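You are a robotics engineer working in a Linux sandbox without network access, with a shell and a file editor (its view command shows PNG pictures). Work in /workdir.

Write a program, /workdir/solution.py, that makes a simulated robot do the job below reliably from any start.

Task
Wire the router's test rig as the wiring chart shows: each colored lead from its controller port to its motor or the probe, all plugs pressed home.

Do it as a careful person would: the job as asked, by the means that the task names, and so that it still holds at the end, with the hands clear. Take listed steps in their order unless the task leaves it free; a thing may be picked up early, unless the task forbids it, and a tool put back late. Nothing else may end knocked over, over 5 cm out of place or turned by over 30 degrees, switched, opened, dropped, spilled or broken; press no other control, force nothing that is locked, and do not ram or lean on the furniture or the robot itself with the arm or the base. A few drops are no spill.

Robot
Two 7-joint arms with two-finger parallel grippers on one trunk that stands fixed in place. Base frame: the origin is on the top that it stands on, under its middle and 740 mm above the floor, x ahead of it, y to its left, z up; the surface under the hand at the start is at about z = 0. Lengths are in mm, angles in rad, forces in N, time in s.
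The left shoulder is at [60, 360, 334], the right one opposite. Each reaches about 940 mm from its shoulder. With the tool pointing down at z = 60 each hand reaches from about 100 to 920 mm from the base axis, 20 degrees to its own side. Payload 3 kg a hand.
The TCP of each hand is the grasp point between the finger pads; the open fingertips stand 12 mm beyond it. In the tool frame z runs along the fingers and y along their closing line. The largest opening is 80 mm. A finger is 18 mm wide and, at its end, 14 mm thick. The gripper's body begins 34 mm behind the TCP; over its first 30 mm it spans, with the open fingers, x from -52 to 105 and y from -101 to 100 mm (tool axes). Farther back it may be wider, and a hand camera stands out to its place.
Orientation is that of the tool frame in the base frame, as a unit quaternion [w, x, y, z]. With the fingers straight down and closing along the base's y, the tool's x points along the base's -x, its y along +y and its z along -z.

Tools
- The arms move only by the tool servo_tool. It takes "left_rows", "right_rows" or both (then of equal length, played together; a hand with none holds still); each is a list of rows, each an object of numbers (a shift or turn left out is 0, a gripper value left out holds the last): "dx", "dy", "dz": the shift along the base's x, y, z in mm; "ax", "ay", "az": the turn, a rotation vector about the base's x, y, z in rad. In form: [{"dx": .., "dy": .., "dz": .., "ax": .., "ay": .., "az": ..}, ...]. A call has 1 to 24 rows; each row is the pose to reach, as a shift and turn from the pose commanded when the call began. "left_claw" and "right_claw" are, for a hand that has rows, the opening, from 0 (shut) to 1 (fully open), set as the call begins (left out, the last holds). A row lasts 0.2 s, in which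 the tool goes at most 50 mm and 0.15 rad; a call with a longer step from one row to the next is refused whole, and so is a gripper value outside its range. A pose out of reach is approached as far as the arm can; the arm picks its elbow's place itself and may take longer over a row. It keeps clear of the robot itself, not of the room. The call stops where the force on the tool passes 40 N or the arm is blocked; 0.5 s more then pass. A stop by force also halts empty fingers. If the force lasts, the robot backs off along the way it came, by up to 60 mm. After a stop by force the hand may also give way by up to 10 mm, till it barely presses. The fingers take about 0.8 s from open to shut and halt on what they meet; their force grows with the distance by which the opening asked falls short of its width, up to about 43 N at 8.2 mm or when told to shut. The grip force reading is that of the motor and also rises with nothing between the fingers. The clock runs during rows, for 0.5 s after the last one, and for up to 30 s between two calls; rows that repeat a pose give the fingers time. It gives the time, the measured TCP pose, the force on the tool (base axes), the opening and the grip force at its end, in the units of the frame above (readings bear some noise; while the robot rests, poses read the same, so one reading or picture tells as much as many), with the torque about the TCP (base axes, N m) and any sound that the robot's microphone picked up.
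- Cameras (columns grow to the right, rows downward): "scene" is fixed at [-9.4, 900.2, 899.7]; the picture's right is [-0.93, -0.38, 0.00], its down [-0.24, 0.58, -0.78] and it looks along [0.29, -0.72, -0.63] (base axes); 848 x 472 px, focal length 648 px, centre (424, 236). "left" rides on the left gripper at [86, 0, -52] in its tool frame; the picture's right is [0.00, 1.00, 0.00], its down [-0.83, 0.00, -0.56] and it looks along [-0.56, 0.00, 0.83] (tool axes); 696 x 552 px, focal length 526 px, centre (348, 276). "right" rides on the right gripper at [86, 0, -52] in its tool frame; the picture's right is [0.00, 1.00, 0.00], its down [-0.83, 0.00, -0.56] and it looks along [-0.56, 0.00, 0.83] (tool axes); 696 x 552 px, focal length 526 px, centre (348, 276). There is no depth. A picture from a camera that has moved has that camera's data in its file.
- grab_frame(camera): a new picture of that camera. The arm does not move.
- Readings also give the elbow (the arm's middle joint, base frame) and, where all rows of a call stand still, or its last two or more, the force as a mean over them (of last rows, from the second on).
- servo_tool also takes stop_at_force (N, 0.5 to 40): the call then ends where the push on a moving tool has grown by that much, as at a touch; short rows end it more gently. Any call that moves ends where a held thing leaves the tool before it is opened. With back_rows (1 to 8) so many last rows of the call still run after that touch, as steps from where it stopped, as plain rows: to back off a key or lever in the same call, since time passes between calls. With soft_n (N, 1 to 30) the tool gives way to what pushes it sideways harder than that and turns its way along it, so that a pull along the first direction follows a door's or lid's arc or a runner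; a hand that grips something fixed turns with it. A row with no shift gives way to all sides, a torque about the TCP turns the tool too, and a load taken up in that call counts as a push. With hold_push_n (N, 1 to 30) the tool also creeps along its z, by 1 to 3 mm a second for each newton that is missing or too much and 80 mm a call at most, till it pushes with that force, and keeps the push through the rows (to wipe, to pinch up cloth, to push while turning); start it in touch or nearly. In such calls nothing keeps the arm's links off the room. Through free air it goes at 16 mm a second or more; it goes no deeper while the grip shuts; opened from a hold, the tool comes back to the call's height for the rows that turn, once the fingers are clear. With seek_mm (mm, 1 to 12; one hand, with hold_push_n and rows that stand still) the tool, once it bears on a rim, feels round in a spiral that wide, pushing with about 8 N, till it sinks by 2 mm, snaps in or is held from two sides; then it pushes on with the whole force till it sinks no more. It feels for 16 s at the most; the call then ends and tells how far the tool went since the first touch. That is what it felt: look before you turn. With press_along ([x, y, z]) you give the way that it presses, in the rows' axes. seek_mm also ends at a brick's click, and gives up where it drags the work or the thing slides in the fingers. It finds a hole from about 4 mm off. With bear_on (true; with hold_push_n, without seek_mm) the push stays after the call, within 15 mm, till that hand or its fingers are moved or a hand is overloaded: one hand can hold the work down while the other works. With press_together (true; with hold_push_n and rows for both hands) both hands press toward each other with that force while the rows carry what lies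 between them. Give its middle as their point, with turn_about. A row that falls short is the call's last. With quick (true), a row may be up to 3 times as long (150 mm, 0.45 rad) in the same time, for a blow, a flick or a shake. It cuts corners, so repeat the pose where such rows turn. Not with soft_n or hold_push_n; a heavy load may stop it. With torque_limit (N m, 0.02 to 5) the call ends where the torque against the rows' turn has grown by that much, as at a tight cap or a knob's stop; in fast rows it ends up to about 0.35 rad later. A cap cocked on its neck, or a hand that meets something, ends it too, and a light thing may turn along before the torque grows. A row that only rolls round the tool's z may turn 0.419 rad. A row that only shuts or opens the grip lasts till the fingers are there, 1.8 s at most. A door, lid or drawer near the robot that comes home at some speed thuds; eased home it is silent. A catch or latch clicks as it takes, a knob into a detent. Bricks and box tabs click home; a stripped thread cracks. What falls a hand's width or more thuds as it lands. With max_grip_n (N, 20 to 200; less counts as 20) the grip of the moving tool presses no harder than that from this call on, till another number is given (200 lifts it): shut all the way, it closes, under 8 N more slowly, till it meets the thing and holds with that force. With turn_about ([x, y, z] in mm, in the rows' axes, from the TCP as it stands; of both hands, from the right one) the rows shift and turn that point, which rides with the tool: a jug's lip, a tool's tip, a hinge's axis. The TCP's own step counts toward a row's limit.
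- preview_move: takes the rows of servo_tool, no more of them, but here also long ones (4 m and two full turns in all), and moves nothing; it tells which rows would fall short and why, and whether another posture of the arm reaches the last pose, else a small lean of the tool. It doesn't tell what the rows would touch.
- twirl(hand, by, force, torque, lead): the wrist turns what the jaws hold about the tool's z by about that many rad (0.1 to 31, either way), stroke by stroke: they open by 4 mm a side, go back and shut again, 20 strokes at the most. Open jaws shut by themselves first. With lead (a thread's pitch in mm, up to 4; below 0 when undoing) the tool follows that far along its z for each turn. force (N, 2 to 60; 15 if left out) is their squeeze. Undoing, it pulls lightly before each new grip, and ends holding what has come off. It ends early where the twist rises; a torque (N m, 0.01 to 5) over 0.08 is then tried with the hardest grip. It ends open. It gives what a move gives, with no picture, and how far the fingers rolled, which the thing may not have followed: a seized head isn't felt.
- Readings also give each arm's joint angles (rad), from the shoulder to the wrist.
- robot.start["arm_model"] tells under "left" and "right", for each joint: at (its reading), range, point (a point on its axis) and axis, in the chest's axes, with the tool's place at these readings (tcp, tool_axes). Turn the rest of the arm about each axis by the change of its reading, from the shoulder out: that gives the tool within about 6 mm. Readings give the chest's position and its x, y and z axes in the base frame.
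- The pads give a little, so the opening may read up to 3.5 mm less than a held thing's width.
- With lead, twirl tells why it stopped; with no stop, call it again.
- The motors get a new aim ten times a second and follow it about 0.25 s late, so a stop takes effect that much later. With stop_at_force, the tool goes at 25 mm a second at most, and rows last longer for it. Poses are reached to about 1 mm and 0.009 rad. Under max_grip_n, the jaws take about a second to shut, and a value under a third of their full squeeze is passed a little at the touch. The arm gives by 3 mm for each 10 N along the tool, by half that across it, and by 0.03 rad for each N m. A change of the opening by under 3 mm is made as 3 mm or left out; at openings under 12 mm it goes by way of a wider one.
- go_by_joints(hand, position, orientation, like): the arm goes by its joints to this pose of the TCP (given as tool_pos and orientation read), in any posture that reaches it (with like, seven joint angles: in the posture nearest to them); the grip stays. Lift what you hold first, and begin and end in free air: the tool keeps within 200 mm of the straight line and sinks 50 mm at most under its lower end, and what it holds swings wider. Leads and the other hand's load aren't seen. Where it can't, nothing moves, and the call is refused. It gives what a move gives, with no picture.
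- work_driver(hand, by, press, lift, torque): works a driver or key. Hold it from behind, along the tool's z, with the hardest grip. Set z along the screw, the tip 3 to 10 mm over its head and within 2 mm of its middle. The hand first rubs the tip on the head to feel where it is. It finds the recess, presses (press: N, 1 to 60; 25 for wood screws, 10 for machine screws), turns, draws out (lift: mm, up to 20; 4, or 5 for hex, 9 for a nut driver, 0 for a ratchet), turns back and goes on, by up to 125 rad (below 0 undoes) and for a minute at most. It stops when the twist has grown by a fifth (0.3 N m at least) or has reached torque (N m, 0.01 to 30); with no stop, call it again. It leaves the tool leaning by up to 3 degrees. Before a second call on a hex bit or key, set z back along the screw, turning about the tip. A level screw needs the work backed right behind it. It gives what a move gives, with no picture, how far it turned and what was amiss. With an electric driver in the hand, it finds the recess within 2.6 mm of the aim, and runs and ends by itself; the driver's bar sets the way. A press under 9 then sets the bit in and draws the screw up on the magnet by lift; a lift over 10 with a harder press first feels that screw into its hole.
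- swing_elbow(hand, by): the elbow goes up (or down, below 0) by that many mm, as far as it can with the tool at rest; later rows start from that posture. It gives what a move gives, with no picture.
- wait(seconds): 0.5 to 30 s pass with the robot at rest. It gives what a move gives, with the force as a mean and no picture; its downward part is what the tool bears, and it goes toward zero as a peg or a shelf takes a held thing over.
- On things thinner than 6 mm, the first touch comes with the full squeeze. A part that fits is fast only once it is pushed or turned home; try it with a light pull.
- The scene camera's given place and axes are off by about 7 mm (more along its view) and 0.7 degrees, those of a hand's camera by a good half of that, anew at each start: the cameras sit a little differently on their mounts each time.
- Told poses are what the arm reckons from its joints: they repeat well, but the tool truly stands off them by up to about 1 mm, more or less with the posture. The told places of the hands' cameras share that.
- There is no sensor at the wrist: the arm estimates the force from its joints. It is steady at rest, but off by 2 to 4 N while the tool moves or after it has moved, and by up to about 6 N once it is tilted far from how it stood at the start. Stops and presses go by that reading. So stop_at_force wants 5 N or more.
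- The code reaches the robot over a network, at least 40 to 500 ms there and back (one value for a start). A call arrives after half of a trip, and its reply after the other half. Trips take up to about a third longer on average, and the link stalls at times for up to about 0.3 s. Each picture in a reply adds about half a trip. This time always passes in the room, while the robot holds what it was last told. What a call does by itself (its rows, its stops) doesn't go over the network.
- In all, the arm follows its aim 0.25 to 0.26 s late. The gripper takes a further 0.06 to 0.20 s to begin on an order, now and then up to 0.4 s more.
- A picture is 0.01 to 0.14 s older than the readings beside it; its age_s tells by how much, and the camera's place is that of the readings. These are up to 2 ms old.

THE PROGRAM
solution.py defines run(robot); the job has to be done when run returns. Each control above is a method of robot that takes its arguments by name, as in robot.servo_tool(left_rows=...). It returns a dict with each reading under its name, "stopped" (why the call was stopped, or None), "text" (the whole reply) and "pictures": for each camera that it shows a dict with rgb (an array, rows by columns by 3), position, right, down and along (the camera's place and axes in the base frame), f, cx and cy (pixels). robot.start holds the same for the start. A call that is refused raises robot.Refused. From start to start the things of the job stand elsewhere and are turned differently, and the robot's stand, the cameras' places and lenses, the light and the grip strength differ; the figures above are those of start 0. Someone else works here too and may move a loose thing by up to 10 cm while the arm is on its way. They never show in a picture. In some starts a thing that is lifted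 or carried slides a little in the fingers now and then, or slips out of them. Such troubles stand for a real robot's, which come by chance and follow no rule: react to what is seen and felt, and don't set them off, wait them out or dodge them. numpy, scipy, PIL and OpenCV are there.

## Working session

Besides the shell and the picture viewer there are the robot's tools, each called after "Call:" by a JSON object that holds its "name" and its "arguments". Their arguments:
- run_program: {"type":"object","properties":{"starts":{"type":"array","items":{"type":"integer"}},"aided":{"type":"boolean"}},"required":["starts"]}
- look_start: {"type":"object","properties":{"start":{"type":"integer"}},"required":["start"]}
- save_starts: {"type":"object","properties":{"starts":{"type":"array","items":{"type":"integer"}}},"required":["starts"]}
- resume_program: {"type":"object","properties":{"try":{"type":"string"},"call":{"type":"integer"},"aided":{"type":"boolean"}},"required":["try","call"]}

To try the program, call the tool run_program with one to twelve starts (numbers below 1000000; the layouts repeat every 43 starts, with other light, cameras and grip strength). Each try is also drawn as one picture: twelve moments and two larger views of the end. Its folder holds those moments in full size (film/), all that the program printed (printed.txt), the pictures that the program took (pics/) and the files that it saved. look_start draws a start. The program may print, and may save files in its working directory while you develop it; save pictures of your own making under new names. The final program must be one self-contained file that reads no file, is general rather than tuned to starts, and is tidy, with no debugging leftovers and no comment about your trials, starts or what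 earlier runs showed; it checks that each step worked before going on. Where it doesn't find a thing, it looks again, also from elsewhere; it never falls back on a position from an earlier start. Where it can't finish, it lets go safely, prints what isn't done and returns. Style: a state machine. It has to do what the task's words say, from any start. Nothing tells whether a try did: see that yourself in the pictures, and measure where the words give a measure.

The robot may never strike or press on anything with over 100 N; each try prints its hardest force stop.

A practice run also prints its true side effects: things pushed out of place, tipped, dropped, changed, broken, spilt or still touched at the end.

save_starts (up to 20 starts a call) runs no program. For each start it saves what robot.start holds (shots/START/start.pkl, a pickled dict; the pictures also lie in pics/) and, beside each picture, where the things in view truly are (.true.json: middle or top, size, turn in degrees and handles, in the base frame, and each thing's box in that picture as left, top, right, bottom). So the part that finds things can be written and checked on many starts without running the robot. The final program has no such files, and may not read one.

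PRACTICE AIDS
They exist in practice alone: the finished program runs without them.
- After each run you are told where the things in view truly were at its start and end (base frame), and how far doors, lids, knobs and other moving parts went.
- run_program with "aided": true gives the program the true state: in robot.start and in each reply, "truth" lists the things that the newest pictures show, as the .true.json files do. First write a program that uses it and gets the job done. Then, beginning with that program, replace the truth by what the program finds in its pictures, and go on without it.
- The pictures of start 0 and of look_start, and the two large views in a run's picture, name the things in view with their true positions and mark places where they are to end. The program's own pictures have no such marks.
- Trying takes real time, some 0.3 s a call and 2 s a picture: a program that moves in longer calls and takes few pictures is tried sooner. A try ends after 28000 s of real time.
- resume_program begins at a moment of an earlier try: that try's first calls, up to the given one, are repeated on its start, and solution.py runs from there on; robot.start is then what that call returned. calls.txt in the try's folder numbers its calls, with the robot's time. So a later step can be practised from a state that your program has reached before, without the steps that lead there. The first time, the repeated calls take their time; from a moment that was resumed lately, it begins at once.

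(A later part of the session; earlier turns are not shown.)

```bash
cd /workdir; cat dev/src/g_job.py
```

```text
# ---------------------------------------------------------------- the job

# Poses from which the rig is looked at: x, y, z, turn and lean, mirrored for the right hand.
RIG_VIEWS = [[(385, 180, 220, 0.0, 0.1), (430, 270, 135, 0.0, 0.1), (420, 230, 135, 0.7, 0.0),
              (420, 200, 135, -0.7, 0.0), (490, 230, 170, 0.0, -0.25), (430, 170, 200, -0.5, 0.0)],
             [(420, 400, 180, 0.0, 0.1), (430, 380, 135, 0.5, 0.0), (430, 340, 135, -0.5, 0.0)],
             [(400, 490, 220, 0.0, 0.1), (370, 300, 230, 0.0, 0.2), (370, 150, 260, 0.0, 0.2),
              (440, 150, 150, 0.5, 0.0)]]
# Poses from which the chart is read and from which the table is searched, in the same form.
CHART_VIEWS = [(420, 160, 280, -0.3, 0.45), (420, 230, 330, 0.0, 0.35), (430, 300, 250, -0.5, 0.5),
               (450, 150, 250, -0.2, 0.55), (420, 330, 300, 0.0, 0.45)]
SEARCH_VIEWS = [(400, 170, 260, 0.0, 0.25), (410, 500, 300, 0.0, 0.25), (400, 300, 280, 0.0, 0.6)]
MOST_ROUNDS, MOST_VAIN_ROUNDS = 60, 8


class State(Enum):
    LOCATE_RIG = auto()
    READ_CHART = auto()
    SURVEY = auto()
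    SEARCH = auto()
    RESEAT = auto()
    PLAN = auto()
    CLEAR_WAY = auto()
    INSPECT = auto()
    WITHDRAW = auto()
    GRASP = auto()
    CARRY = auto()
    MEASURE = auto()
    INSERT = auto()
    PRESS = auto()
    PULL_OUT = auto()
    SET_DOWN = auto()
    DRAG = auto()
    HAUL = auto()
    RELEASE = auto()
    GIVE_UP = auto()
    DONE = auto()


AFTER_REFUSAL = {State.CARRY: State.SET_DOWN, State.MEASURE: State.SET_DOWN, State.INSERT: State.SET_DOWN,
                 State.INSPECT: State.RELEASE, State.GRASP: State.RELEASE, State.PRESS: State.RELEASE,
                 State.PULL_OUT: State.RELEASE, State.SET_DOWN: State.RELEASE, State.DRAG: State.RELEASE,
                 State.HAUL: State.RELEASE, State.GIVE_UP: State.DONE}


class Job:
    """The state machine. Each state is a method that returns the next state."""

    def __init__(self, robot):
        self.robot = robot
        self.arms = [Arm(robot, hand) for hand in HANDS]
        self.rig = self.planner = self.views = self.scene = None
        self.chosen = self.socket = self.held = self.goal = self.after_grasp = None
        self.rounds = self.vain_rounds = self.pushes = 0

    def step(self, state):
        try:
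            return getattr(self, state.name.lower())()
        except self.robot.Refused as refusal:
            print(f"A call was refused in the state {state.name}: {refusal}")
            return AFTER_REFUSAL.get(state, State.GIVE_UP)

    @property
    def arm(self):
        return self.chosen.arm

    def failure(self, then=State.RELEASE):
        self.planner.tried.append(self.chosen)
        return then

    def move_both(self, x, y, z, heading, lean):
        return move_together(self.robot, [(arm, (np.array([x, y * arm.side, z], float),
                                                 tool_axes(heading * arm.side, lean))) for arm in self.arms])

    def go_home(self):
        """Bring both arms home, first the one that has worked."""
        return all([arm.go_home() for arm in sorted(self.arms, key=lambda arm: arm.is_at(arm.aside, 10, 0.1))])

    def make_room(self):
        """Take both arms aside, so that either can work on the other's half."""
        move_together(self.robot, [(arm, arm.aside) for arm in self.arms])

    def face_rig(self, x, y, z, swing, lean):
        """Bring both cameras to face the rig, and take their pictures."""
        self.move_both(x, y, z, np.pi + swing, -lean)
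        return [arm.look() for arm in self.arms]

    def turn_from_rig(self):
        self.move_both(430, 300, 330, np.pi / 2, 0)
        move_together(self.robot, [(arm, arm.home) for arm in self.arms])

    def locate_rig(self):
        """Look at the sockets from more and more places, till all of them are found and their labels read."""
        self.move_both(420, 230, max(340, *(arm.position[2] for arm in self.arms)), np.pi, 0)
        rims = []
        for poses in RIG_VIEWS:
            for pose in poses:
                rims += [rim for hand, view in zip(HANDS, self.face_rig(*pose)) for rim in find_rims(hand, view)]
            if len(rims) > 12 and (rig := Rig(rims)).complete:
                self.rig, self.planner = rig, Planner(self.arms, rig)
                for arm in self.arms:
                    arm.rig = rig
                return State.READ_CHART
        self.turn_from_rig()
        return State.GIVE_UP

    def read_chart(self):
        """Find out which lead goes where."""
        readings = (chart_colors(view, self.rig) for pose in CHART_VIEWS for view in self.face_rig(*pose))
        colors = next(filter(None, readings), None)
        self.turn_from_rig()
        if not colors:
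            return State.GIVE_UP
        for socket in self.rig.sockets:
            socket.color = colors[LABELS.index(socket.label)]
        return State.SURVEY

    def survey(self):
        """See from above which plugs are home and where the others lie."""
        if not self.go_home():
            return State.GIVE_UP
        self.views = [arm.look() for arm in self.arms]
        self.rig.handled = None
        self.check_seats()
        self.scene = Scene(self.views, self.rig, FAR_SLACK)
        self.socket = next((s for s in self.rig.sockets if s.filled and s.loose and s.reseats < 3), None)
        if self.socket:
            return State.RESEAT
        if all(socket.filled for socket in self.rig.sockets):
            return State.GIVE_UP if any(socket.loose for socket in self.rig.sockets) else State.DONE
        return State.SEARCH if self.scene.missing else State.PLAN

    def check_seats(self):
        """See which plugs have come out, wholly or by a little. Once all are in, even a small gap counts."""
        rig, readings = self.rig, []
        for view in self.views:
            shown = {s: rig.seated(s) for s in rig.sockets if s.filled and view.shows(rig.seated(s).body, 4).all()}
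            readings.append(seat_gaps(view, shown))
            for socket, plug in shown.items():
                socket.filled = is_plugged(view, plug)
        all_in = all(socket.filled for socket in rig.sockets)
        for socket in rig.sockets:
            socket.gap = min((gaps[socket] for gaps in readings if socket in gaps), default=0)
            most = 1.0 if all_in and not socket.reseats else 3.0
            socket.loose = socket.filled and (socket.loose or socket.gap > most)

    def search(self):
        """Look from other places, for plugs that were not seen or for a place to take hold of."""
        missing = self.scene.missing
        for pose in SEARCH_VIEWS:
            self.move_both(*pose)
            self.views += [arm.look() for arm in self.arms]
            self.scene = Scene(self.views, self.rig, FAR_SLACK)
            if missing and not self.scene.missing:
                break
        move_together(self.robot, [(arm, arm.home) for arm in self.arms])
        return State.PLAN if self.go_home() else State.GIVE_UP

    def reseat(self):
        """Go to a plug that sticks loosely in its socket, to press it home."""
        self.socket.reseats += 1
        return self.approach(State.PRESS)

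    def clear_way(self):
        """Go to a plug that is home but hinders the rest of the work, to take it out till that is done."""
        self.socket, self.vain_rounds = self.planner.in_the_way(self.scene), 0
        self.planner.tried.clear()
        if not self.socket:
            return State.SURVEY
        self.socket.unplugs += 1
        return self.approach(State.PULL_OUT)

    def approach(self, after_grasp):
        """Bring a hand over the plug that sticks in the socket."""
        seated, self.rig.handled = self.rig.seated(self.socket), self.socket
        grasps, _ = self.planner.inserting_grasps(seated.moved([-5, 0, 0, 0, 0, 0]), self.socket, np.zeros((0, 3)))
        if not grasps:
            return State.SURVEY
        self.make_room()
        self.after_grasp = after_grasp
        self.chosen = min(grasps, key=lambda grasp: grasp.cost)
        self.chosen.plug = seated.moved([-max(self.socket.gap, 0), 0, 0, 0, 0, 0])
        above = raised(self.chosen.pose, CARRY_HEIGHT + 15)
        arrived = self.arm.travel([self.arm.gate(above), above], opening=self.chosen.opening)
        return State.GRASP if arrived else self.failure()

    def plan(self):
        """Choose the best grasp with which the arm can go all the way."""
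        self.rounds += 1
        self.vain_rounds += 1
        if self.rounds > MOST_ROUNDS:
            return State.GIVE_UP
        if self.vain_rounds > MOST_VAIN_ROUNDS:
            return State.CLEAR_WAY
        self.make_room()
        for self.chosen, self.socket, goals in itertools.islice(self.planner.choices(self.scene), 40):
            if self.rehearse(goals):
                return State.INSPECT
        if len(self.views) == len(self.arms):
            return State.SEARCH
        return State.CLEAR_WAY if self.planner.in_the_way(self.scene) else State.GIVE_UP

    def rehearse(self, goals):
        """Find a goal for the chosen grasp such that the arm can get to the one, on to the other and up again."""
        grasp, arm, lookout = self.chosen, self.arm, self.planner.lookout(self.chosen)
        ways = ([*arm.route([arm.aim, arm.gate(lookout), lookout], least), grasp.lifted, grasp.pose] for least in SPANS)
        way = next(filter(arm.can_follow, ways), None)
        for _, self.goal in itertools.islice(goals, 0, 12, 4) if way else []:
            onward = [[]] if grasp.hold is Hold.CABLE else [
                arm.route([grasp.lifted, raised(self.goal, CARRY_HEIGHT)], least) for least in SPANS]
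            if any(arm.can_follow([*way, *route, self.goal, raised(self.goal, CARRY_HEIGHT)]) for route in onward):
                return True
        return False

    def inspect(self):
        """Look at the chosen place from close by, and settle the grasp on what lies there now."""
        grasp, arm, lookout = self.chosen, self.arm, self.planner.lookout(self.chosen)
        if not arm.travel([arm.gate(lookout), lookout], opening=grasp.opening):
            return self.failure()
        view, color = arm.look(), grasp.plug.color
        self.scene.refine(view, grasp.pose[0])
        grasps = self.planner.like(self.scene, grasp, self.socket)
        if not grasps:
            is_there = any(np.linalg.norm(plug.centre - grasp.plug.centre) < 30 for plug in self.scene.of(color))
            return State.WITHDRAW if is_there else self.failure()
        self.chosen = grasp = min(grasps, key=lambda g: g.cost)
        if grasp.hold is Hold.CABLE:
            grasp.pose = raised((on_cable(view, color, grasp.pose[0]) - 2 * UP, grasp.pose[1]), PINCH_HEIGHT)
        return State.GRASP

    def withdraw(self):
        """The closer look speaks against the grasp: plan anew with what it showed."""
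        return self.failure(State.PLAN) if self.arm.go_home() else State.GIVE_UP

    def grasp(self):
        grasp, arm = self.chosen, self.arm
        position, axes = grasp.pose
        if not (arm.move([raised(grasp.pose, arm.position[2])], stride=25)
                and arm.move([(position + 16 * UP, axes)], stride=5, stop_at_force=12)):
            return self.failure()
        arm.touch_down(grasp.pose)
        if arm.position[2] > position[2] + 4.5:
            return self.failure()
        grasp.pose = arm.aim = arm.position, arm.axes
        arm.grip(0)
        self.socket.filled &= arm.width > 2 * CABLE
        if not self.holding():
            arm.shift(6 * UP, stride=3, stop_at_force=8)
            return self.failure()
        self.held, self.pushes = grasp.held, 0
        if self.socket.filled:
            return self.after_grasp
        if self.planner.insertion(grasp, self.socket):
            return State.CARRY
        self.planner.tried.append(grasp)
        if grasp.hold is not Hold.CABLE:
            return State.SET_DOWN
        return State.HAUL if self.planner.needs_hauling(grasp.plug) else State.DRAG

    def holding(self):
        less, more = {Hold.SIDES: (2.2, 2.2), Hold.ENDS: (2.2, 5.5), Hold.CABLE: (3.0, 2.0)}[self.chosen.hold]
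        return -less < self.arm.width - self.chosen.width < more

    def before_socket(self, gap):
        """The tool's pose with the held plug's nose this far in front of its socket."""
        position, axes = tool_pose(self.held, self.rig.seated(self.socket))
        return position - (gap + NOSE_TIP - SEATED_DEPTH) * self.rig.axes[:, 0], axes

    def lift(self, height):
        """Lift the held plug, and bring it in front of the rig if it lay beside it."""
        position, axes = raised(self.arm.aim, height)
        back = max(0, self.rig.local(position)[0] + 55) * self.rig.axes[:, 0]
        return self.arm.move([(position, axes), (position - back, axes)], stride=28)

    def carry(self):
        above = raised(self.before_socket(25), CARRY_HEIGHT)
        arrived = self.lift(CARRY_HEIGHT) and self.arm.travel([above], stride=30)
        if not self.holding():
            return self.failure()
        return State.MEASURE if arrived else self.failure(State.SET_DOWN)

    def measure(self):
        """See whether the plug has slid in the fingers, and if so how it lies in them now."""
        arm = self.arm
        arm.move([self.before_socket(25)], stride=15)
        if not self.holding():
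            return self.failure()
        view, expected = arm.look(), self.held.carried_to(arm.position, arm.axes)
        seen = fit_held(view, expected)
        near_end = [np.sign(self.held.axes[0, 0]) * BODY[0] / 2, 0, 0]
        shift = np.linalg.norm(seen.place(near_end) - expected.place(near_end))
        if seen.score < 0.5:
            if color_share(view, expected) < 0.7:
                return self.failure(State.SET_DOWN)
        elif self.pushes or shift > 3 or abs(seen.pitch - expected.pitch) > 0.09:
            self.held = seen.seen_from(arm.position, arm.axes)
        home = self.before_socket(SEATED_DEPTH - NOSE_TIP)
        has_room = self.rig.clearance(hand_points(home, arm.width)) > 0 and arm.ease(home) > -10
        return State.INSERT if has_room else State.SET_DOWN

    def nose_depth(self):
        return self.rig.local(self.arm.position + self.arm.axes @ self.held.place([NOSE_TIP, 0, 0]))[0]

    def clicked(self):
        return "snap" in self.arm.reply.get("heard", "")

    def levelled(self):
        """The tool's pose turned about the socket so as to level a plug that has gone in at a slant."""
        drop = self.arm.position[2] - self.before_socket(0)[0][2]
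        swing = turn(self.rig.axes[:, 1], np.clip(-drop / NOSE_TIP, -0.14, 0.14))
        return self.socket.point + swing @ (self.arm.aim[0] - self.socket.point), swing @ self.arm.aim[1]

    def insert(self):
        """Bring the nose up to the socket, feel it in and push."""
        arm = self.arm
        arm.move([self.before_socket(8)], stride=20)
        arm.aim = arm.position, arm.axes
        arm.move([self.before_socket(1)], stride=2.5, stop_at_force=9)
        if np.linalg.norm((arm.position - self.before_socket(1)[0]) @ self.rig.axes[:, 1:]) > 4:
            return self.failure(State.SET_DOWN)
        arm.servo([arm.aim] * 2, hold_push_n=24, seek_mm=5, press_along=self.rig.axes[:, 0].tolist())
        return State.PRESS

    def press(self):
        """Press the plug home. One that has gone deep in without a click is pressed again, with a fresh grip."""
        arm, socket, inward = self.arm, self.socket, self.rig.axes[:, 0].tolist()
        self.pushes += 1
        clicked = self.clicked()
        if self.nose_depth() > 0.5 and self.holding():
            arm.servo([arm.aim] * 4 if clicked else [self.levelled()] * 6, hold_push_n=20, press_along=inward)
            clicked |= self.clicked()
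        if not clicked and 0.5 < self.nose_depth() < HOME_DEPTH and self.holding():
            arm.servo([arm.aim] * 2, hold_push_n=30, seek_mm=3, press_along=inward)
            clicked = self.clicked()
        socket.loose = not (clicked or socket.filled)
        socket.filled = clicked or (self.nose_depth() > HOME_DEPTH and self.holding())
        if not socket.filled:
            return State.PULL_OUT
        self.vain_rounds = 0
        return State.RELEASE

    def pull_out(self):
        """Draw the plug straight back. After a first push that failed there is another try."""
        arm, socket = self.arm, self.socket
        arm.aim = arm.position, arm.axes
        is_out = arm.shift(-(self.nose_depth() + 20) * self.rig.axes[:, 0], stride=4, stop_at_force=30)
        socket.filled = socket.loose = not (is_out and self.holding())
        if socket.filled:
            return self.failure()
        return State.MEASURE if self.pushes == 1 else self.failure(State.SET_DOWN)

    def set_down(self):
        arm = self.arm
        if self.rig.local(arm.position)[0] > -70 and arm.position[2] > 40:
            arm.shift(-35 * self.rig.axes[:, 0], stride=15)
        self.lift(CARRY_HEIGHT - 10)
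        poses = itertools.islice(self.planner.resting_poses(self.scene, self.chosen, self.held, self.socket), 0, 24, 3)
        pose = next((p for _, p in poses if arm.can_follow([raised(p, CARRY_HEIGHT - 10), p])), self.chosen.pose)
        if self.holding() and arm.travel([raised(pose, CARRY_HEIGHT - 10)], stride=25):
            arm.move([(pose[0] + 10 * UP, pose[1])], stride=20)
        if self.holding():
            arm.touch_down((np.array([*arm.position[:2], pose[0][2]]), arm.axes))
        return State.RELEASE

    def drag(self):
        """Draw the cable along and slacken it. It is let go high up, as it could spring up and catch on a finger."""
        arm = self.arm
        lifted = raised(arm.aim, 40)
        arm.move([lifted, raised((self.goal[0], arm.axes), lifted[0][2])], stride=5, stop_at_force=8)
        arm.aim = arm.position, arm.axes
        slacken = 15 * unit((self.chosen.pose[0] - arm.position) * [1, 1, 0] + 1e-6)
        arm.move([raised((arm.position + slacken, arm.axes), 56)], stride=5, stop_at_force=8)
        return State.RELEASE

    def haul(self):
        """Lift the lead till its far plug hangs free, and lay it out in front of the rig on the way back."""
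        arm = self.arm
        start, axes = self.chosen.pose
        arm.move([raised(arm.aim, 150), (self.goal[0], axes)], stride=5, stop_at_force=12)
        arm.aim = arm.position, arm.axes
        arm.move([raised((start, axes), 70)], stride=15)
        arm.move([raised((start, axes), 20)], stride=5, stop_at_force=8)
        return State.RELEASE

    def release(self):
        arm = self.arm
        for _ in range(2):
            if arm.width < self.chosen.opening - 3:
                arm.aim = arm.position, arm.axes
                arm.grip(self.chosen.opening)
        if self.socket.filled:
            arm.shift(25 * UP - 20 * self.rig.axes[:, 0], stride=11)
        return State.SURVEY

    def give_up(self):
        if not self.rig or not self.rig.sockets[0].color:
            reason = "the wiring chart could not be read" if self.rig else "the rig's sockets were not all found"
            print(f"Not done: no lead is plugged in, as {reason}.")
            return State.DONE
        self.go_home()
        for socket in self.rig.sockets:
            if not socket.filled:
                print(f"Not done: the {socket.color} lead is not plugged into {socket.name}.")
            elif socket.loose:
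                print(f"Not done: the {socket.color} plug may not be home in {socket.name}.")
        return State.DONE


def run(robot):
    job, state = Job(robot), State.LOCATE_RIG
    while state is not State.DONE:
        state = job.step(state)
```

```bash
cd /workdir; cat dev/src/f_plan.py
```

```text
# ---------------------------------------------------------------- planning

class Hold(Enum):
    SIDES = auto()
    ENDS = auto()
    CABLE = auto()


@dataclass
class Grasp:
    """A way to take a lead. `plug` is the plug as it will lie once the fingers have shut on it.

    `roll` is the way (1 or -1) in which a plug on edge is to be rolled about its length, or else 0.
    """
    hold: Hold
    arm: Arm
    plug: Plug
    pose: tuple
    opening: float
    width: float
    cost: float
    roll: int = 0

    @property
    def lean(self):
        return np.arcsin(self.pose[1][2, 0])

    @property
    def lifted(self):
        return raised(self.pose, CARRY_HEIGHT)

    @property
    def held(self):
        """The plug in the tool's frame: the fingers draw it to their middle."""
        held = self.plug.seen_from(*self.pose)
        return replace(held, centre=held.centre * [1, 0, 1])

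    def is_like(self, other):
        return ((self.hold, self.arm, self.roll) == (other.hold, other.arm, other.roll)
                and np.trace(self.pose[1] @ other.pose[1].T) > 1 + 2 * np.cos(0.7))


def tool_pose(held, plug):
    """Where the tool is when the plug that it holds as `held` lies as `plug`."""
    axes = plug.axes @ held.axes.T
    return plug.centre - axes @ held.centre, axes


def crowding(pose, opening, width, obstacles):
    """About how many square cm of other things lie where the fingertips come down and shut."""
    position, axes = pose
    tip = position + 12.5 * axes[:, 2]
    along, across = np.abs((obstacles - tip)[:, :2] @ unit(axes[:2, :2].T).T).T
    under = (along < 11) & (across > width / 2 - 2) & (across < opening / 2 + 17)
    return 0.06 * np.sum(under & (obstacles[:, 2] > tip[2] - 1.5))


def varied(grasps):
    """The grasps, the cheapest first, without those that differ little from a cheaper one."""
    kept = []
    for grasp in sorted(grasps, key=lambda g: g.cost):
        if not any(grasp.is_like(other) and np.linalg.norm(grasp.pose[0] - other.pose[0]) < 45 for other in kept):
            kept.append(grasp)
    return kept


class Planner:
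    """Weighs the ways to take each loose plug, and the places to put one down."""

    def __init__(self, arms, rig):
        self.arms, self.rig = arms, rig
        self.tried = []

    def price(self, grasp, obstacles):
        """Add what speaks against the grasp to its cost; returns whether it can be done at all."""
        arm, poses = grasp.arm, (grasp.pose, grasp.lifted)
        if min(map(arm.ease, poses)) < 0 or self.rig.clearance(hand_points(grasp.pose, grasp.opening)) < 2.5:
            return False
        grasp.cost += (max(map(arm.strain, poses)) + np.linalg.norm(grasp.pose[0] - arm.shoulder) / 150
                       + np.interp(crowding(grasp.pose, grasp.opening, grasp.width, obstacles),
                                   [0, 0.25, 0.7, 5], [0, 12, 65, 110]))
        alike = [old for old in self.tried if old.hold is grasp.hold and old.plug.color == grasp.plug.color]
        repeats = sum(old.arm is arm and np.linalg.norm((old.pose[0] - grasp.pose[0])[:2]) < 35 for old in alike)
        grasp.cost += 3 * len(alike) + 22 * repeats ** 1.7
        return True

    def side_grasps(self, plug, obstacles):
        """Fingers on the plug's sides, the camera over its nose or its tail: the grip that can press it home."""
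        grasps = []
        centre = np.array([*plug.centre[:2], max(plug.centre[2], plug.height / 2)])
        pitch = np.clip(plug.pitch, -0.25, 0.15) if centre[2] > plug.height / 2 + 1.5 else 0.0
        gripped = replace(plug, centre=centre, axes=turn(UP, plug.heading) @ turn([0, 1, 0], pitch))
        for arm, back, high in itertools.product(self.arms, (0, 1), (0, 1)):
            axes = turn(UP, plug.heading) @ turn([0, 1, 0], pitch - 0.2) @ tool_axes(back * np.pi, 0)
            pose = gripped.place([-3, 0, 8.5 + 3.5 * high]), axes
            grasps.append(Grasp(Hold.SIDES, arm, gripped, pose, plug.width + 12, plug.width - PAD_SQUASH,
                                3 * back + high * (12 if plug.is_round else 6)))
        return [grasp for grasp in grasps if self.price(grasp, obstacles)]

    def end_grasps(self, plug, obstacles, ways):
        """Fingers on the body's two ends, over nose and tail: the hand then lies along the rig and fits beside it.

        Each of the `ways` is the hand's lean, its skew to the plug, how far it is set back, and their cost.
        """
        grasps = []
        centre = np.array([*plug.centre[:2], max(plug.centre[2], plug.height / 2)])
        for arm, side, (lean, skew, back, cost) in itertools.product(self.arms, (-1, 1), ways):
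            gripped = replace(plug, centre=centre, axes=turn(UP, plug.heading + skew))
            axes = tool_axes(gripped.heading + side * np.pi / 2, lean)
            depth = 10.5 + max(6.0, np.max((gripped.nose - centre) @ axes[:, 2]))
            grasps.append(Grasp(Hold.ENDS, arm, gripped, (centre - axes @ [back, 0, depth], axes), 41.0,
                                BODY[0] - PAD_SQUASH, 30 + cost + 30 * plug.covered))
        return [grasp for grasp in grasps if self.price(grasp, obstacles)]

    def moving_grasps(self, plug, obstacles):
        """End grasps that move the plug as it lies. A round one slips out of a grip that is much askew."""
        skews = {0: 0, 0.14: 15} if plug.is_round else {0: 0, 0.15: 6, 0.3: 12}
        stances = [(0.28, 3, 0), (0.13, 3, 0), (0.28, 6, 10), (0.5, 3, 12), (0.7, 3, 25)]
        return self.end_grasps(plug, obstacles, [(lean, skew, back, cost + skews[abs(skew)])
                                                 for lean, back, cost in stances
                                                 for skew in {*skews, *np.negative(list(skews))}])

    def rolling_grasps(self, plug, obstacles):
        """End grasps with the hand leant far over, so that leaning it the other way lays a plug on edge flat."""
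        grasps = self.end_grasps(plug, obstacles, [(-0.55, 0, 3, 0), (0.82, 0, 3, 0)])
        for grasp in grasps:
            grasp.roll = int(np.sign(-grasp.lean * grasp.pose[1][:, 1] @ plug.axes[:, 0]))
            grasp.cost += 30 * sum(old.roll == grasp.roll and old.plug.color == plug.color for old in self.tried)
        return grasps

    def cable_grasps(self, scene, plug, points, costs):
        """Fingers on the plug's cable, at any of the points that lies on the table."""
        obstacles = np.vstack([scene.obstacles(plug, but_cable=True), plug.place(FOOTPRINT)])
        grasps = []
        for point, cost in zip(points, costs):
            strand = scene.cable_at(plug.color, point)
            if strand and all(np.linalg.norm(point - socket.point) > 150 for socket in self.rig.plugged(plug.color)):
                for arm, way in itertools.product(self.arms, (0, np.pi)):
                    pose = np.array([*strand[0][:2], PINCH_HEIGHT]), tool_axes(strand[1] + way, 0)
                    grasps.append(Grasp(Hold.CABLE, arm, plug, pose, 22.0, CABLE - PAD_SQUASH, cost))
        return [grasp for grasp in grasps if self.price(grasp, obstacles)]

    def socket_for(self, scene, plug):
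        """The free socket on the same side as this end of the lead."""
        rest = [other.centre for other in scene.of(plug.color) if other is not plug] or scene.cables[plug.color]
        way = np.sign(plug.centre[1] - np.mean(rest, axis=0)[1]) if len(rest) else np.sign(plug.heading)
        return max(self.rig.free(plug.color), key=lambda socket: way * socket.point[1])

    def insertion(self, grasp, socket):
        """The tool's pose that seats the plug so gripped, or None if the grip or the arm does not allow it."""
        if grasp.hold is not Hold.SIDES or grasp.plug.on_edge:
            return None
        pose = tool_pose(grasp.held, self.rig.seated(socket))
        return pose if grasp.arm.ease(pose) > 0 and abs(grasp.arm.swing(grasp.pose, pose)) < 3.5 else None

    def inserting_grasps(self, plug, socket, obstacles):
        """The side grasps, those that can seat the plug apart from those that can only move it."""
        seating, moving = [], []
        for grasp in self.side_grasps(plug, obstacles):
            pose = self.insertion(grasp, socket)
            grasp.cost += grasp.arm.strain(pose) / 2 if pose else 32
            (seating if pose else moving).append(grasp)
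        return seating, moving

    def plug_grasps(self, plug, socket, obstacles):
        """All ways to take the plug itself."""
        seating, moving = self.inserting_grasps(plug, socket, obstacles)
        grasps = seating + moving + self.moving_grasps(plug, obstacles)
        for grasp in grasps:
            grasp.cost += 35 * plug.on_edge
        return grasps + (self.rolling_grasps(plug, obstacles) if plug.on_edge else [])

    def drag_grasps(self, scene, plug):
        points, lengths = scene.along_cable(plug.color, plug.place([-30, 0, 0]))
        some = np.flatnonzero((lengths > 20) & (lengths < 340))[::6]
        return self.cable_grasps(scene, plug, points[some], self.pinch_cost(plug) + lengths[some] / 12)

    def fetch_grasps(self, scene, plug):
        """Ways to bring a plug that is out of sight into the open, by its cable."""
        points, lengths = scene.from_known_end(plug.color)
        if self.needs_hauling(plug):
            some = np.flatnonzero((lengths > 15) & (lengths < 160))[::6]
        else:
            lengths = lengths.max() - lengths
            some = np.flatnonzero(lengths < 250)[::6]
        return self.cable_grasps(scene, plug, points[some], self.pinch_cost(plug) + lengths[some] / 12)

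    def pinch_cost(self, plug):
        return 10 if self.needs_hauling(plug) else 70 + 35 * plug.on_edge

    def needs_hauling(self, plug):
        """Whether this is an unseen plug behind the rig, whose lead is free to be lifted as a whole."""
        return plug.score == 0 and self.rig.local(plug.centre)[0] > 0 and not self.rig.plugged(plug.color)

    def exposure(self, point):
        """From 0 to 1, how likely a plug at that point is to be buried under the loops before the controller."""
        return np.interp(abs(point[1] - self.rig.controller[1]), [100, 250], [1, 0])

    def burying(self, plug, socket):
        """What it costs that this plug comes to lie under the socket's cable, or even under its plug."""
        x, y, _ = self.rig.local(plug.centre) - self.rig.local(socket.point)
        return (100 * np.interp(abs(y), [60, 130], [1, 0]) * np.interp(-x, [180, 280], [1, 0])
                + 150 * (abs(y) < 55 and -100 < x < 0))

    def hooking(self, scene, plug, socket, post):
        """What it costs to take the plug to its socket while its cable runs under the one that hangs from `post`.

        Taken past that cable it hooks round it, and even beside it it must curl tightly.
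        """
        points = self.rig.local(scene.cables[plug.color]) - self.rig.local(post.point)
        under = np.interp(-points[np.abs(points[:, 1]) < 15, 0].max(initial=-LEAD_SPAN), [130, 260], [1, 0])
        start, end = self.rig.local([plug.centre, socket.point])[:, 1] - self.rig.local(post.point)[1]
        if start * end > 0:
            return 40 * under * (abs(end) < 70 and not plug.is_round)
        return under * (10 if not socket.on_controller else 35 if plug.is_round and post.on_controller else 100)

    def pinning(self, scene, plug, other):
        """What it costs that lifting the plug would throw aside the other one, whose cable lies across its own."""
        crossings = [point for color, point in scene.crossings[plug.color] if color == other.color]
        points, lengths = scene.along_cable(plug.color, plug.place([-30, 0, 0]))
        costs = [0]
        for crossing in crossings:
            along = lengths[np.linalg.norm(points - crossing, axis=1) < 25].min(initial=LEAD_SPAN)
            lifted = 6 if self.needs_hauling(plug) else np.interp(along, [130, 330], [1, 0])
            costs.append(80 * lifted * np.interp(np.linalg.norm(other.centre - crossing), [180, 380], [1, 0]))
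        return max(costs)

    def harm(self, scene, plug, socket, other, its_socket):
        """What it costs to plug in one end while the other is still loose.

        Its cable may bury another lead's plug. A curl in it may stand its own flat plug on edge.
        """
        if other.color != plug.color:
            return (self.burying(other, socket) + self.hooking(scene, other, its_socket, socket)
                    + self.pinning(scene, plug, other))
        if self.needs_hauling(other):
            return 1000
        if not socket.on_controller:
            return 30 + self.towing(scene, plug, socket.point, LEAD_SPAN - 100)
        posts = [post for post in self.rig.sockets if post.filled and post.on_controller and not plug.is_round]
        return 0.6 * sum(self.hooking(scene, plug, socket, post) for post in posts)

    def haste(self, scene, ends):
        """For each (plug, socket), how much more harm the best order of work does if it has to begin with that one."""
        @cache
        def first(i, rest):
            return harms[i, list(rest)].sum() + min((first(j, rest - {j}) for j in rest), default=0)

        harms = np.array([[0 if end is other else self.harm(scene, *end, *other) for other in ends] for end in ends])
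        totals = [first(i, frozenset(range(len(ends))) - {i}) for i in range(len(ends))]
        return [total - min(totals) for total in totals]

    def choices(self, scene):
        """Grasps, each with the socket that its plug is meant for and the tool's goals, the best first."""
        def weigh(option):
            goals = self.goals(scene, *option)
            best = next(goals, None)
            return best and (0.7 * max(0, best[0] - 25), (*option, itertools.chain([best], goals)))

        unseen = scene.unseen_plugs()
        ends = [(plug, self.socket_for(scene, plug)) for plug in scene.plugs + unseen]
        options = []
        for (plug, socket), haste in zip(ends, self.haste(scene, ends)):
            if plug in unseen:
                grasps = self.fetch_grasps(scene, plug)
            else:
                grasps = self.plug_grasps(plug, socket, scene.obstacles(plug)) + self.drag_grasps(scene, plug)
            options += [(grasp.cost + haste + 300 * socket.unplugs, (grasp, socket)) for grasp in varied(grasps)]
        return (choice for _, choice in best_first(options, weigh))

    def in_the_way(self, scene):
        """The socket whose plug most hinders a loose one, by burying it or by holding its lead fast."""
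        def hindrance(socket):
            return max((self.burying(plug, socket) + (socket.color == plug.color) * (60 + 100 * plug.on_edge)
                        for plug in scene.plugs + scene.unseen_plugs()), default=0)

        sockets = [socket for socket in self.rig.sockets if socket.filled and socket.unplugs < 2 and hindrance(socket)]
        return max(sockets, key=lambda socket: hindrance(socket) / (1 + 3 * socket.unplugs), default=None)

    def like(self, scene, grasp, socket):
        """The grasps that differ little from this one, as things lie in the scene."""
        if grasp.hold is Hold.CABLE:
            points = scene.cables[grasp.plug.color]
            offsets = np.linalg.norm((points - grasp.pose[0])[:, :2], axis=1)
            some = np.flatnonzero(offsets < 32)[::3]
            costs = self.pinch_cost(grasp.plug) - 15 + offsets[some] / 2
            grasps = self.cable_grasps(scene, grasp.plug, points[some], costs)
        else:
            grasps = [g for plug in scene.of(grasp.plug.color) if np.linalg.norm(plug.centre - grasp.plug.centre) < 30
                      for g in self.plug_grasps(plug, socket, scene.obstacles(plug))]
        return [g for g in grasps if g.is_like(grasp) and g.cost < grasp.cost + 28]

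    def lookout(self, grasp):
        """The pose over a grasp from which the camera sees what is to be gripped, past the rig's edge."""
        axes = leant(grasp.pose[1], np.clip(grasp.lean, 0, 0.28) - grasp.lean)
        position = np.array([*grasp.pose[0][:2], CARRY_HEIGHT + 5])
        wanted = grasp.pose[0][None] if grasp.hold is Hold.CABLE else grasp.plug.body
        for _ in range(8):
            if not self.rig.hides(position + axes @ CAMERA + 20 * self.rig.axes[:, 0], wanted).any():
                break
            position = position - 12 * self.rig.axes[:, 0]
        return position, axes

    def place_cost(self, plug, socket, obstacles):
        """How hard the next step would be if a plug lay like this: to insert it, or to roll it flat."""
        grasps = (self.rolling_grasps(plug, obstacles) if plug.on_edge
                  else self.inserting_grasps(plug, socket, obstacles)[0])
        offsets = np.abs((obstacles - plug.centre)[:, :2] @ plug.axes[:2, :2])
        crowd = np.exp(-np.maximum(offsets - [30, 14], 0).max(1) / 8) * obstacles[:, 2] / CABLE
        return min((grasp.cost for grasp in grasps), default=200) + 4 * np.sqrt(crowd.sum())

    def towing(self, scene, plug, point, length):
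        """What it costs to take the lead to `point`, holding it `length` from its other end.

        If that end is plugged in, the cable must stay slack. If it is loose, it should not be drawn to the middle.
        """
        cost = sum(2 * max(0, np.linalg.norm(point - end) + 110 - length) for end in self.rig.tethers(plug.color))
        for other in scene.of(plug.color):
            if np.linalg.norm(other.centre - plug.centre) > 30 and np.linalg.norm(other.centre - point) > length:
                towed = point + length * unit(other.centre - point)
                cost += 130 * max(0, self.exposure(towed) - self.exposure(other.centre))
        return cost

    def laying_pose(self, grasp, held, target):
        """The tool's pose that lays the held plug on the table where `target` is, and what that costs."""
        if grasp.roll:
            changes = [(-np.sign(grasp.lean) * (1.4 - less), 100 * less) for less in (0, 0.13, 0.26)]
        else:
            changes = [(-less, 15 * less) for less in ((0, 0.17, 0.32) if grasp.hold is Hold.ENDS else (0,))]
        for change, cost in changes:
            axes = leant(tool_pose(held, target)[1], change)
            plug = held.carried_to(np.zeros(3), axes)
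            pose = np.array([*(target.centre - plug.centre)[:2], -plug.body[:, 2].min()]), axes
            if (min(grasp.arm.ease(pose), grasp.arm.ease(raised(pose, 70))) > 3
                    and abs(grasp.arm.swing(grasp.pose, pose)) < np.pi
                    and self.rig.clearance(hand_points(pose, grasp.opening)) > 5):
                return pose, cost + grasp.arm.strain(raised(pose, 70))
        return None, 0

    def resting_poses(self, scene, grasp, held, socket):
        """Poses that lay the held plug down in a free place and in line with its springy cable, with their costs."""
        def weigh(point):
            heading = np.arctan2(*(point - anchor)[1::-1])
            pose, cost = self.laying_pose(grasp, held, lying(plug.color, point, heading))
            back = point + 8 * unit(plug.centre - point + 1e-6)
            on_edge = plug.on_edge and not grasp.roll
            sprung = (lying(plug.color, back, heading + swing, on_edge) for swing in (-0.25, 0.25))
            return pose and (cost + np.mean([self.place_cost(lain, socket, obstacles) for lain in sprung]), pose)

        plug = grasp.plug
        obstacles = scene.obstacles(plug, but_cable=True)
        points, lengths = scene.along_cable(plug.color, plug.place([-30, 0, 0]))
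        anchor = points[np.argmin(np.abs(lengths - 170))] if lengths.max(initial=0) > 100 else plug.place([-200, 0, 0])
        options = []
        for x, dy in itertools.product(np.arange(-232, -99, 12), np.arange(-200, 201, 25)):
            point = np.array([self.rig.origin[0] + x, plug.centre[1] + dy, BODY[2] / 2])
            pushed = np.linalg.norm(plug.centre - anchor) - np.linalg.norm(point - anchor)
            options.append((np.linalg.norm(point - plug.centre) / 20 + abs(x + 150) / 10 + max(0, pushed) / 3
                            + self.towing(scene, plug, point, LEAD_SPAN), point))
        return best_first(options, weigh)

    def drag_goals(self, scene, grasp, socket):
        """Poses to take the held cable to, so that the plug that trails behind is easy to grip, with their costs."""
        def weigh(goal):
            way = np.linspace(start + 10 * UP, goal, 16)
            if any(min(grasp.arm.ease((point + rise * UP, axes)) for rise in (25, 60)) < 0
                   or self.rig.clearance(hand_points((point, axes), grasp.opening)) < 2 for point in way[::-3]):
                return None
            end = plug.centre[:2]
            for point in way[:, :2]:
                end = point + min(trail, np.linalg.norm(end - point)) * unit(end - point)
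            target = lying(plug.color, end, np.arctan2(*(end - goal[:2])[::-1]), plug.on_edge)
            cost = (np.mean([self.place_cost(target.moved([lag, 0, 0, 0, 0, 0]), socket, obstacles) for lag in (0, 30)])
                    + 100 * (np.linalg.norm(target.centre - plug.centre) < 40)
                    + 2 * max(0, self.rig.local(target.centre)[0] + 30)
                    + 200 * self.rig.under_cables(way[2:]).any())
            return cost, (goal, axes)

        plug, (start, axes) = grasp.plug, grasp.pose
        obstacles = scene.obstacles(plug, but_cable=True)
        trail = np.linalg.norm((plug.centre - start)[:2])
        leash = LEAD_SPAN - trail
        for tether in self.rig.tethers(plug.color):
            points, lengths = scene.along_cable(plug.color, tether)
            offsets = np.linalg.norm((points - start)[:, :2], axis=1)
            leash = min(leash, 90 + lengths[offsets < 20].max(initial=np.linalg.norm(start - tether) + 30))
        goals = [np.array([self.rig.origin[0] + x, start[1] + dy, 20.0])
                 for x, dy in itertools.product(np.arange(-255, -94, 32), np.arange(-360, 361, 30))]
        return best_first([(np.linalg.norm(goal - start) / 15 + self.towing(scene, plug, goal, leash), goal)
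                           for goal in goals], weigh)

    def hauling_goals(self, grasp):
        """Poses from which the held lead hangs free, over the place where its far end is to lie, with their costs."""
        (_, y, _), axes = grasp.pose
        way = np.sign(self.rig.controller[1] - y)
        for span in range(480, 200, -20):
            pose = np.array([self.rig.origin[0] - 140, y + way * span, LEAD_SPAN + 20]), axes
            if grasp.arm.ease(pose) > 20:
                yield (480 - span) / 5, pose

    def goals(self, scene, grasp, socket):
        """Where the tool may go with what it grips, and what that costs, the best first."""
        if self.needs_hauling(grasp.plug):
            return self.hauling_goals(grasp)
        if grasp.hold is Hold.CABLE:
            return self.drag_goals(scene, grasp, socket)
        pose = self.insertion(grasp, socket)
        return iter([(0, pose)]) if pose else self.resting_poses(scene, grasp, grasp.held, socket)
```

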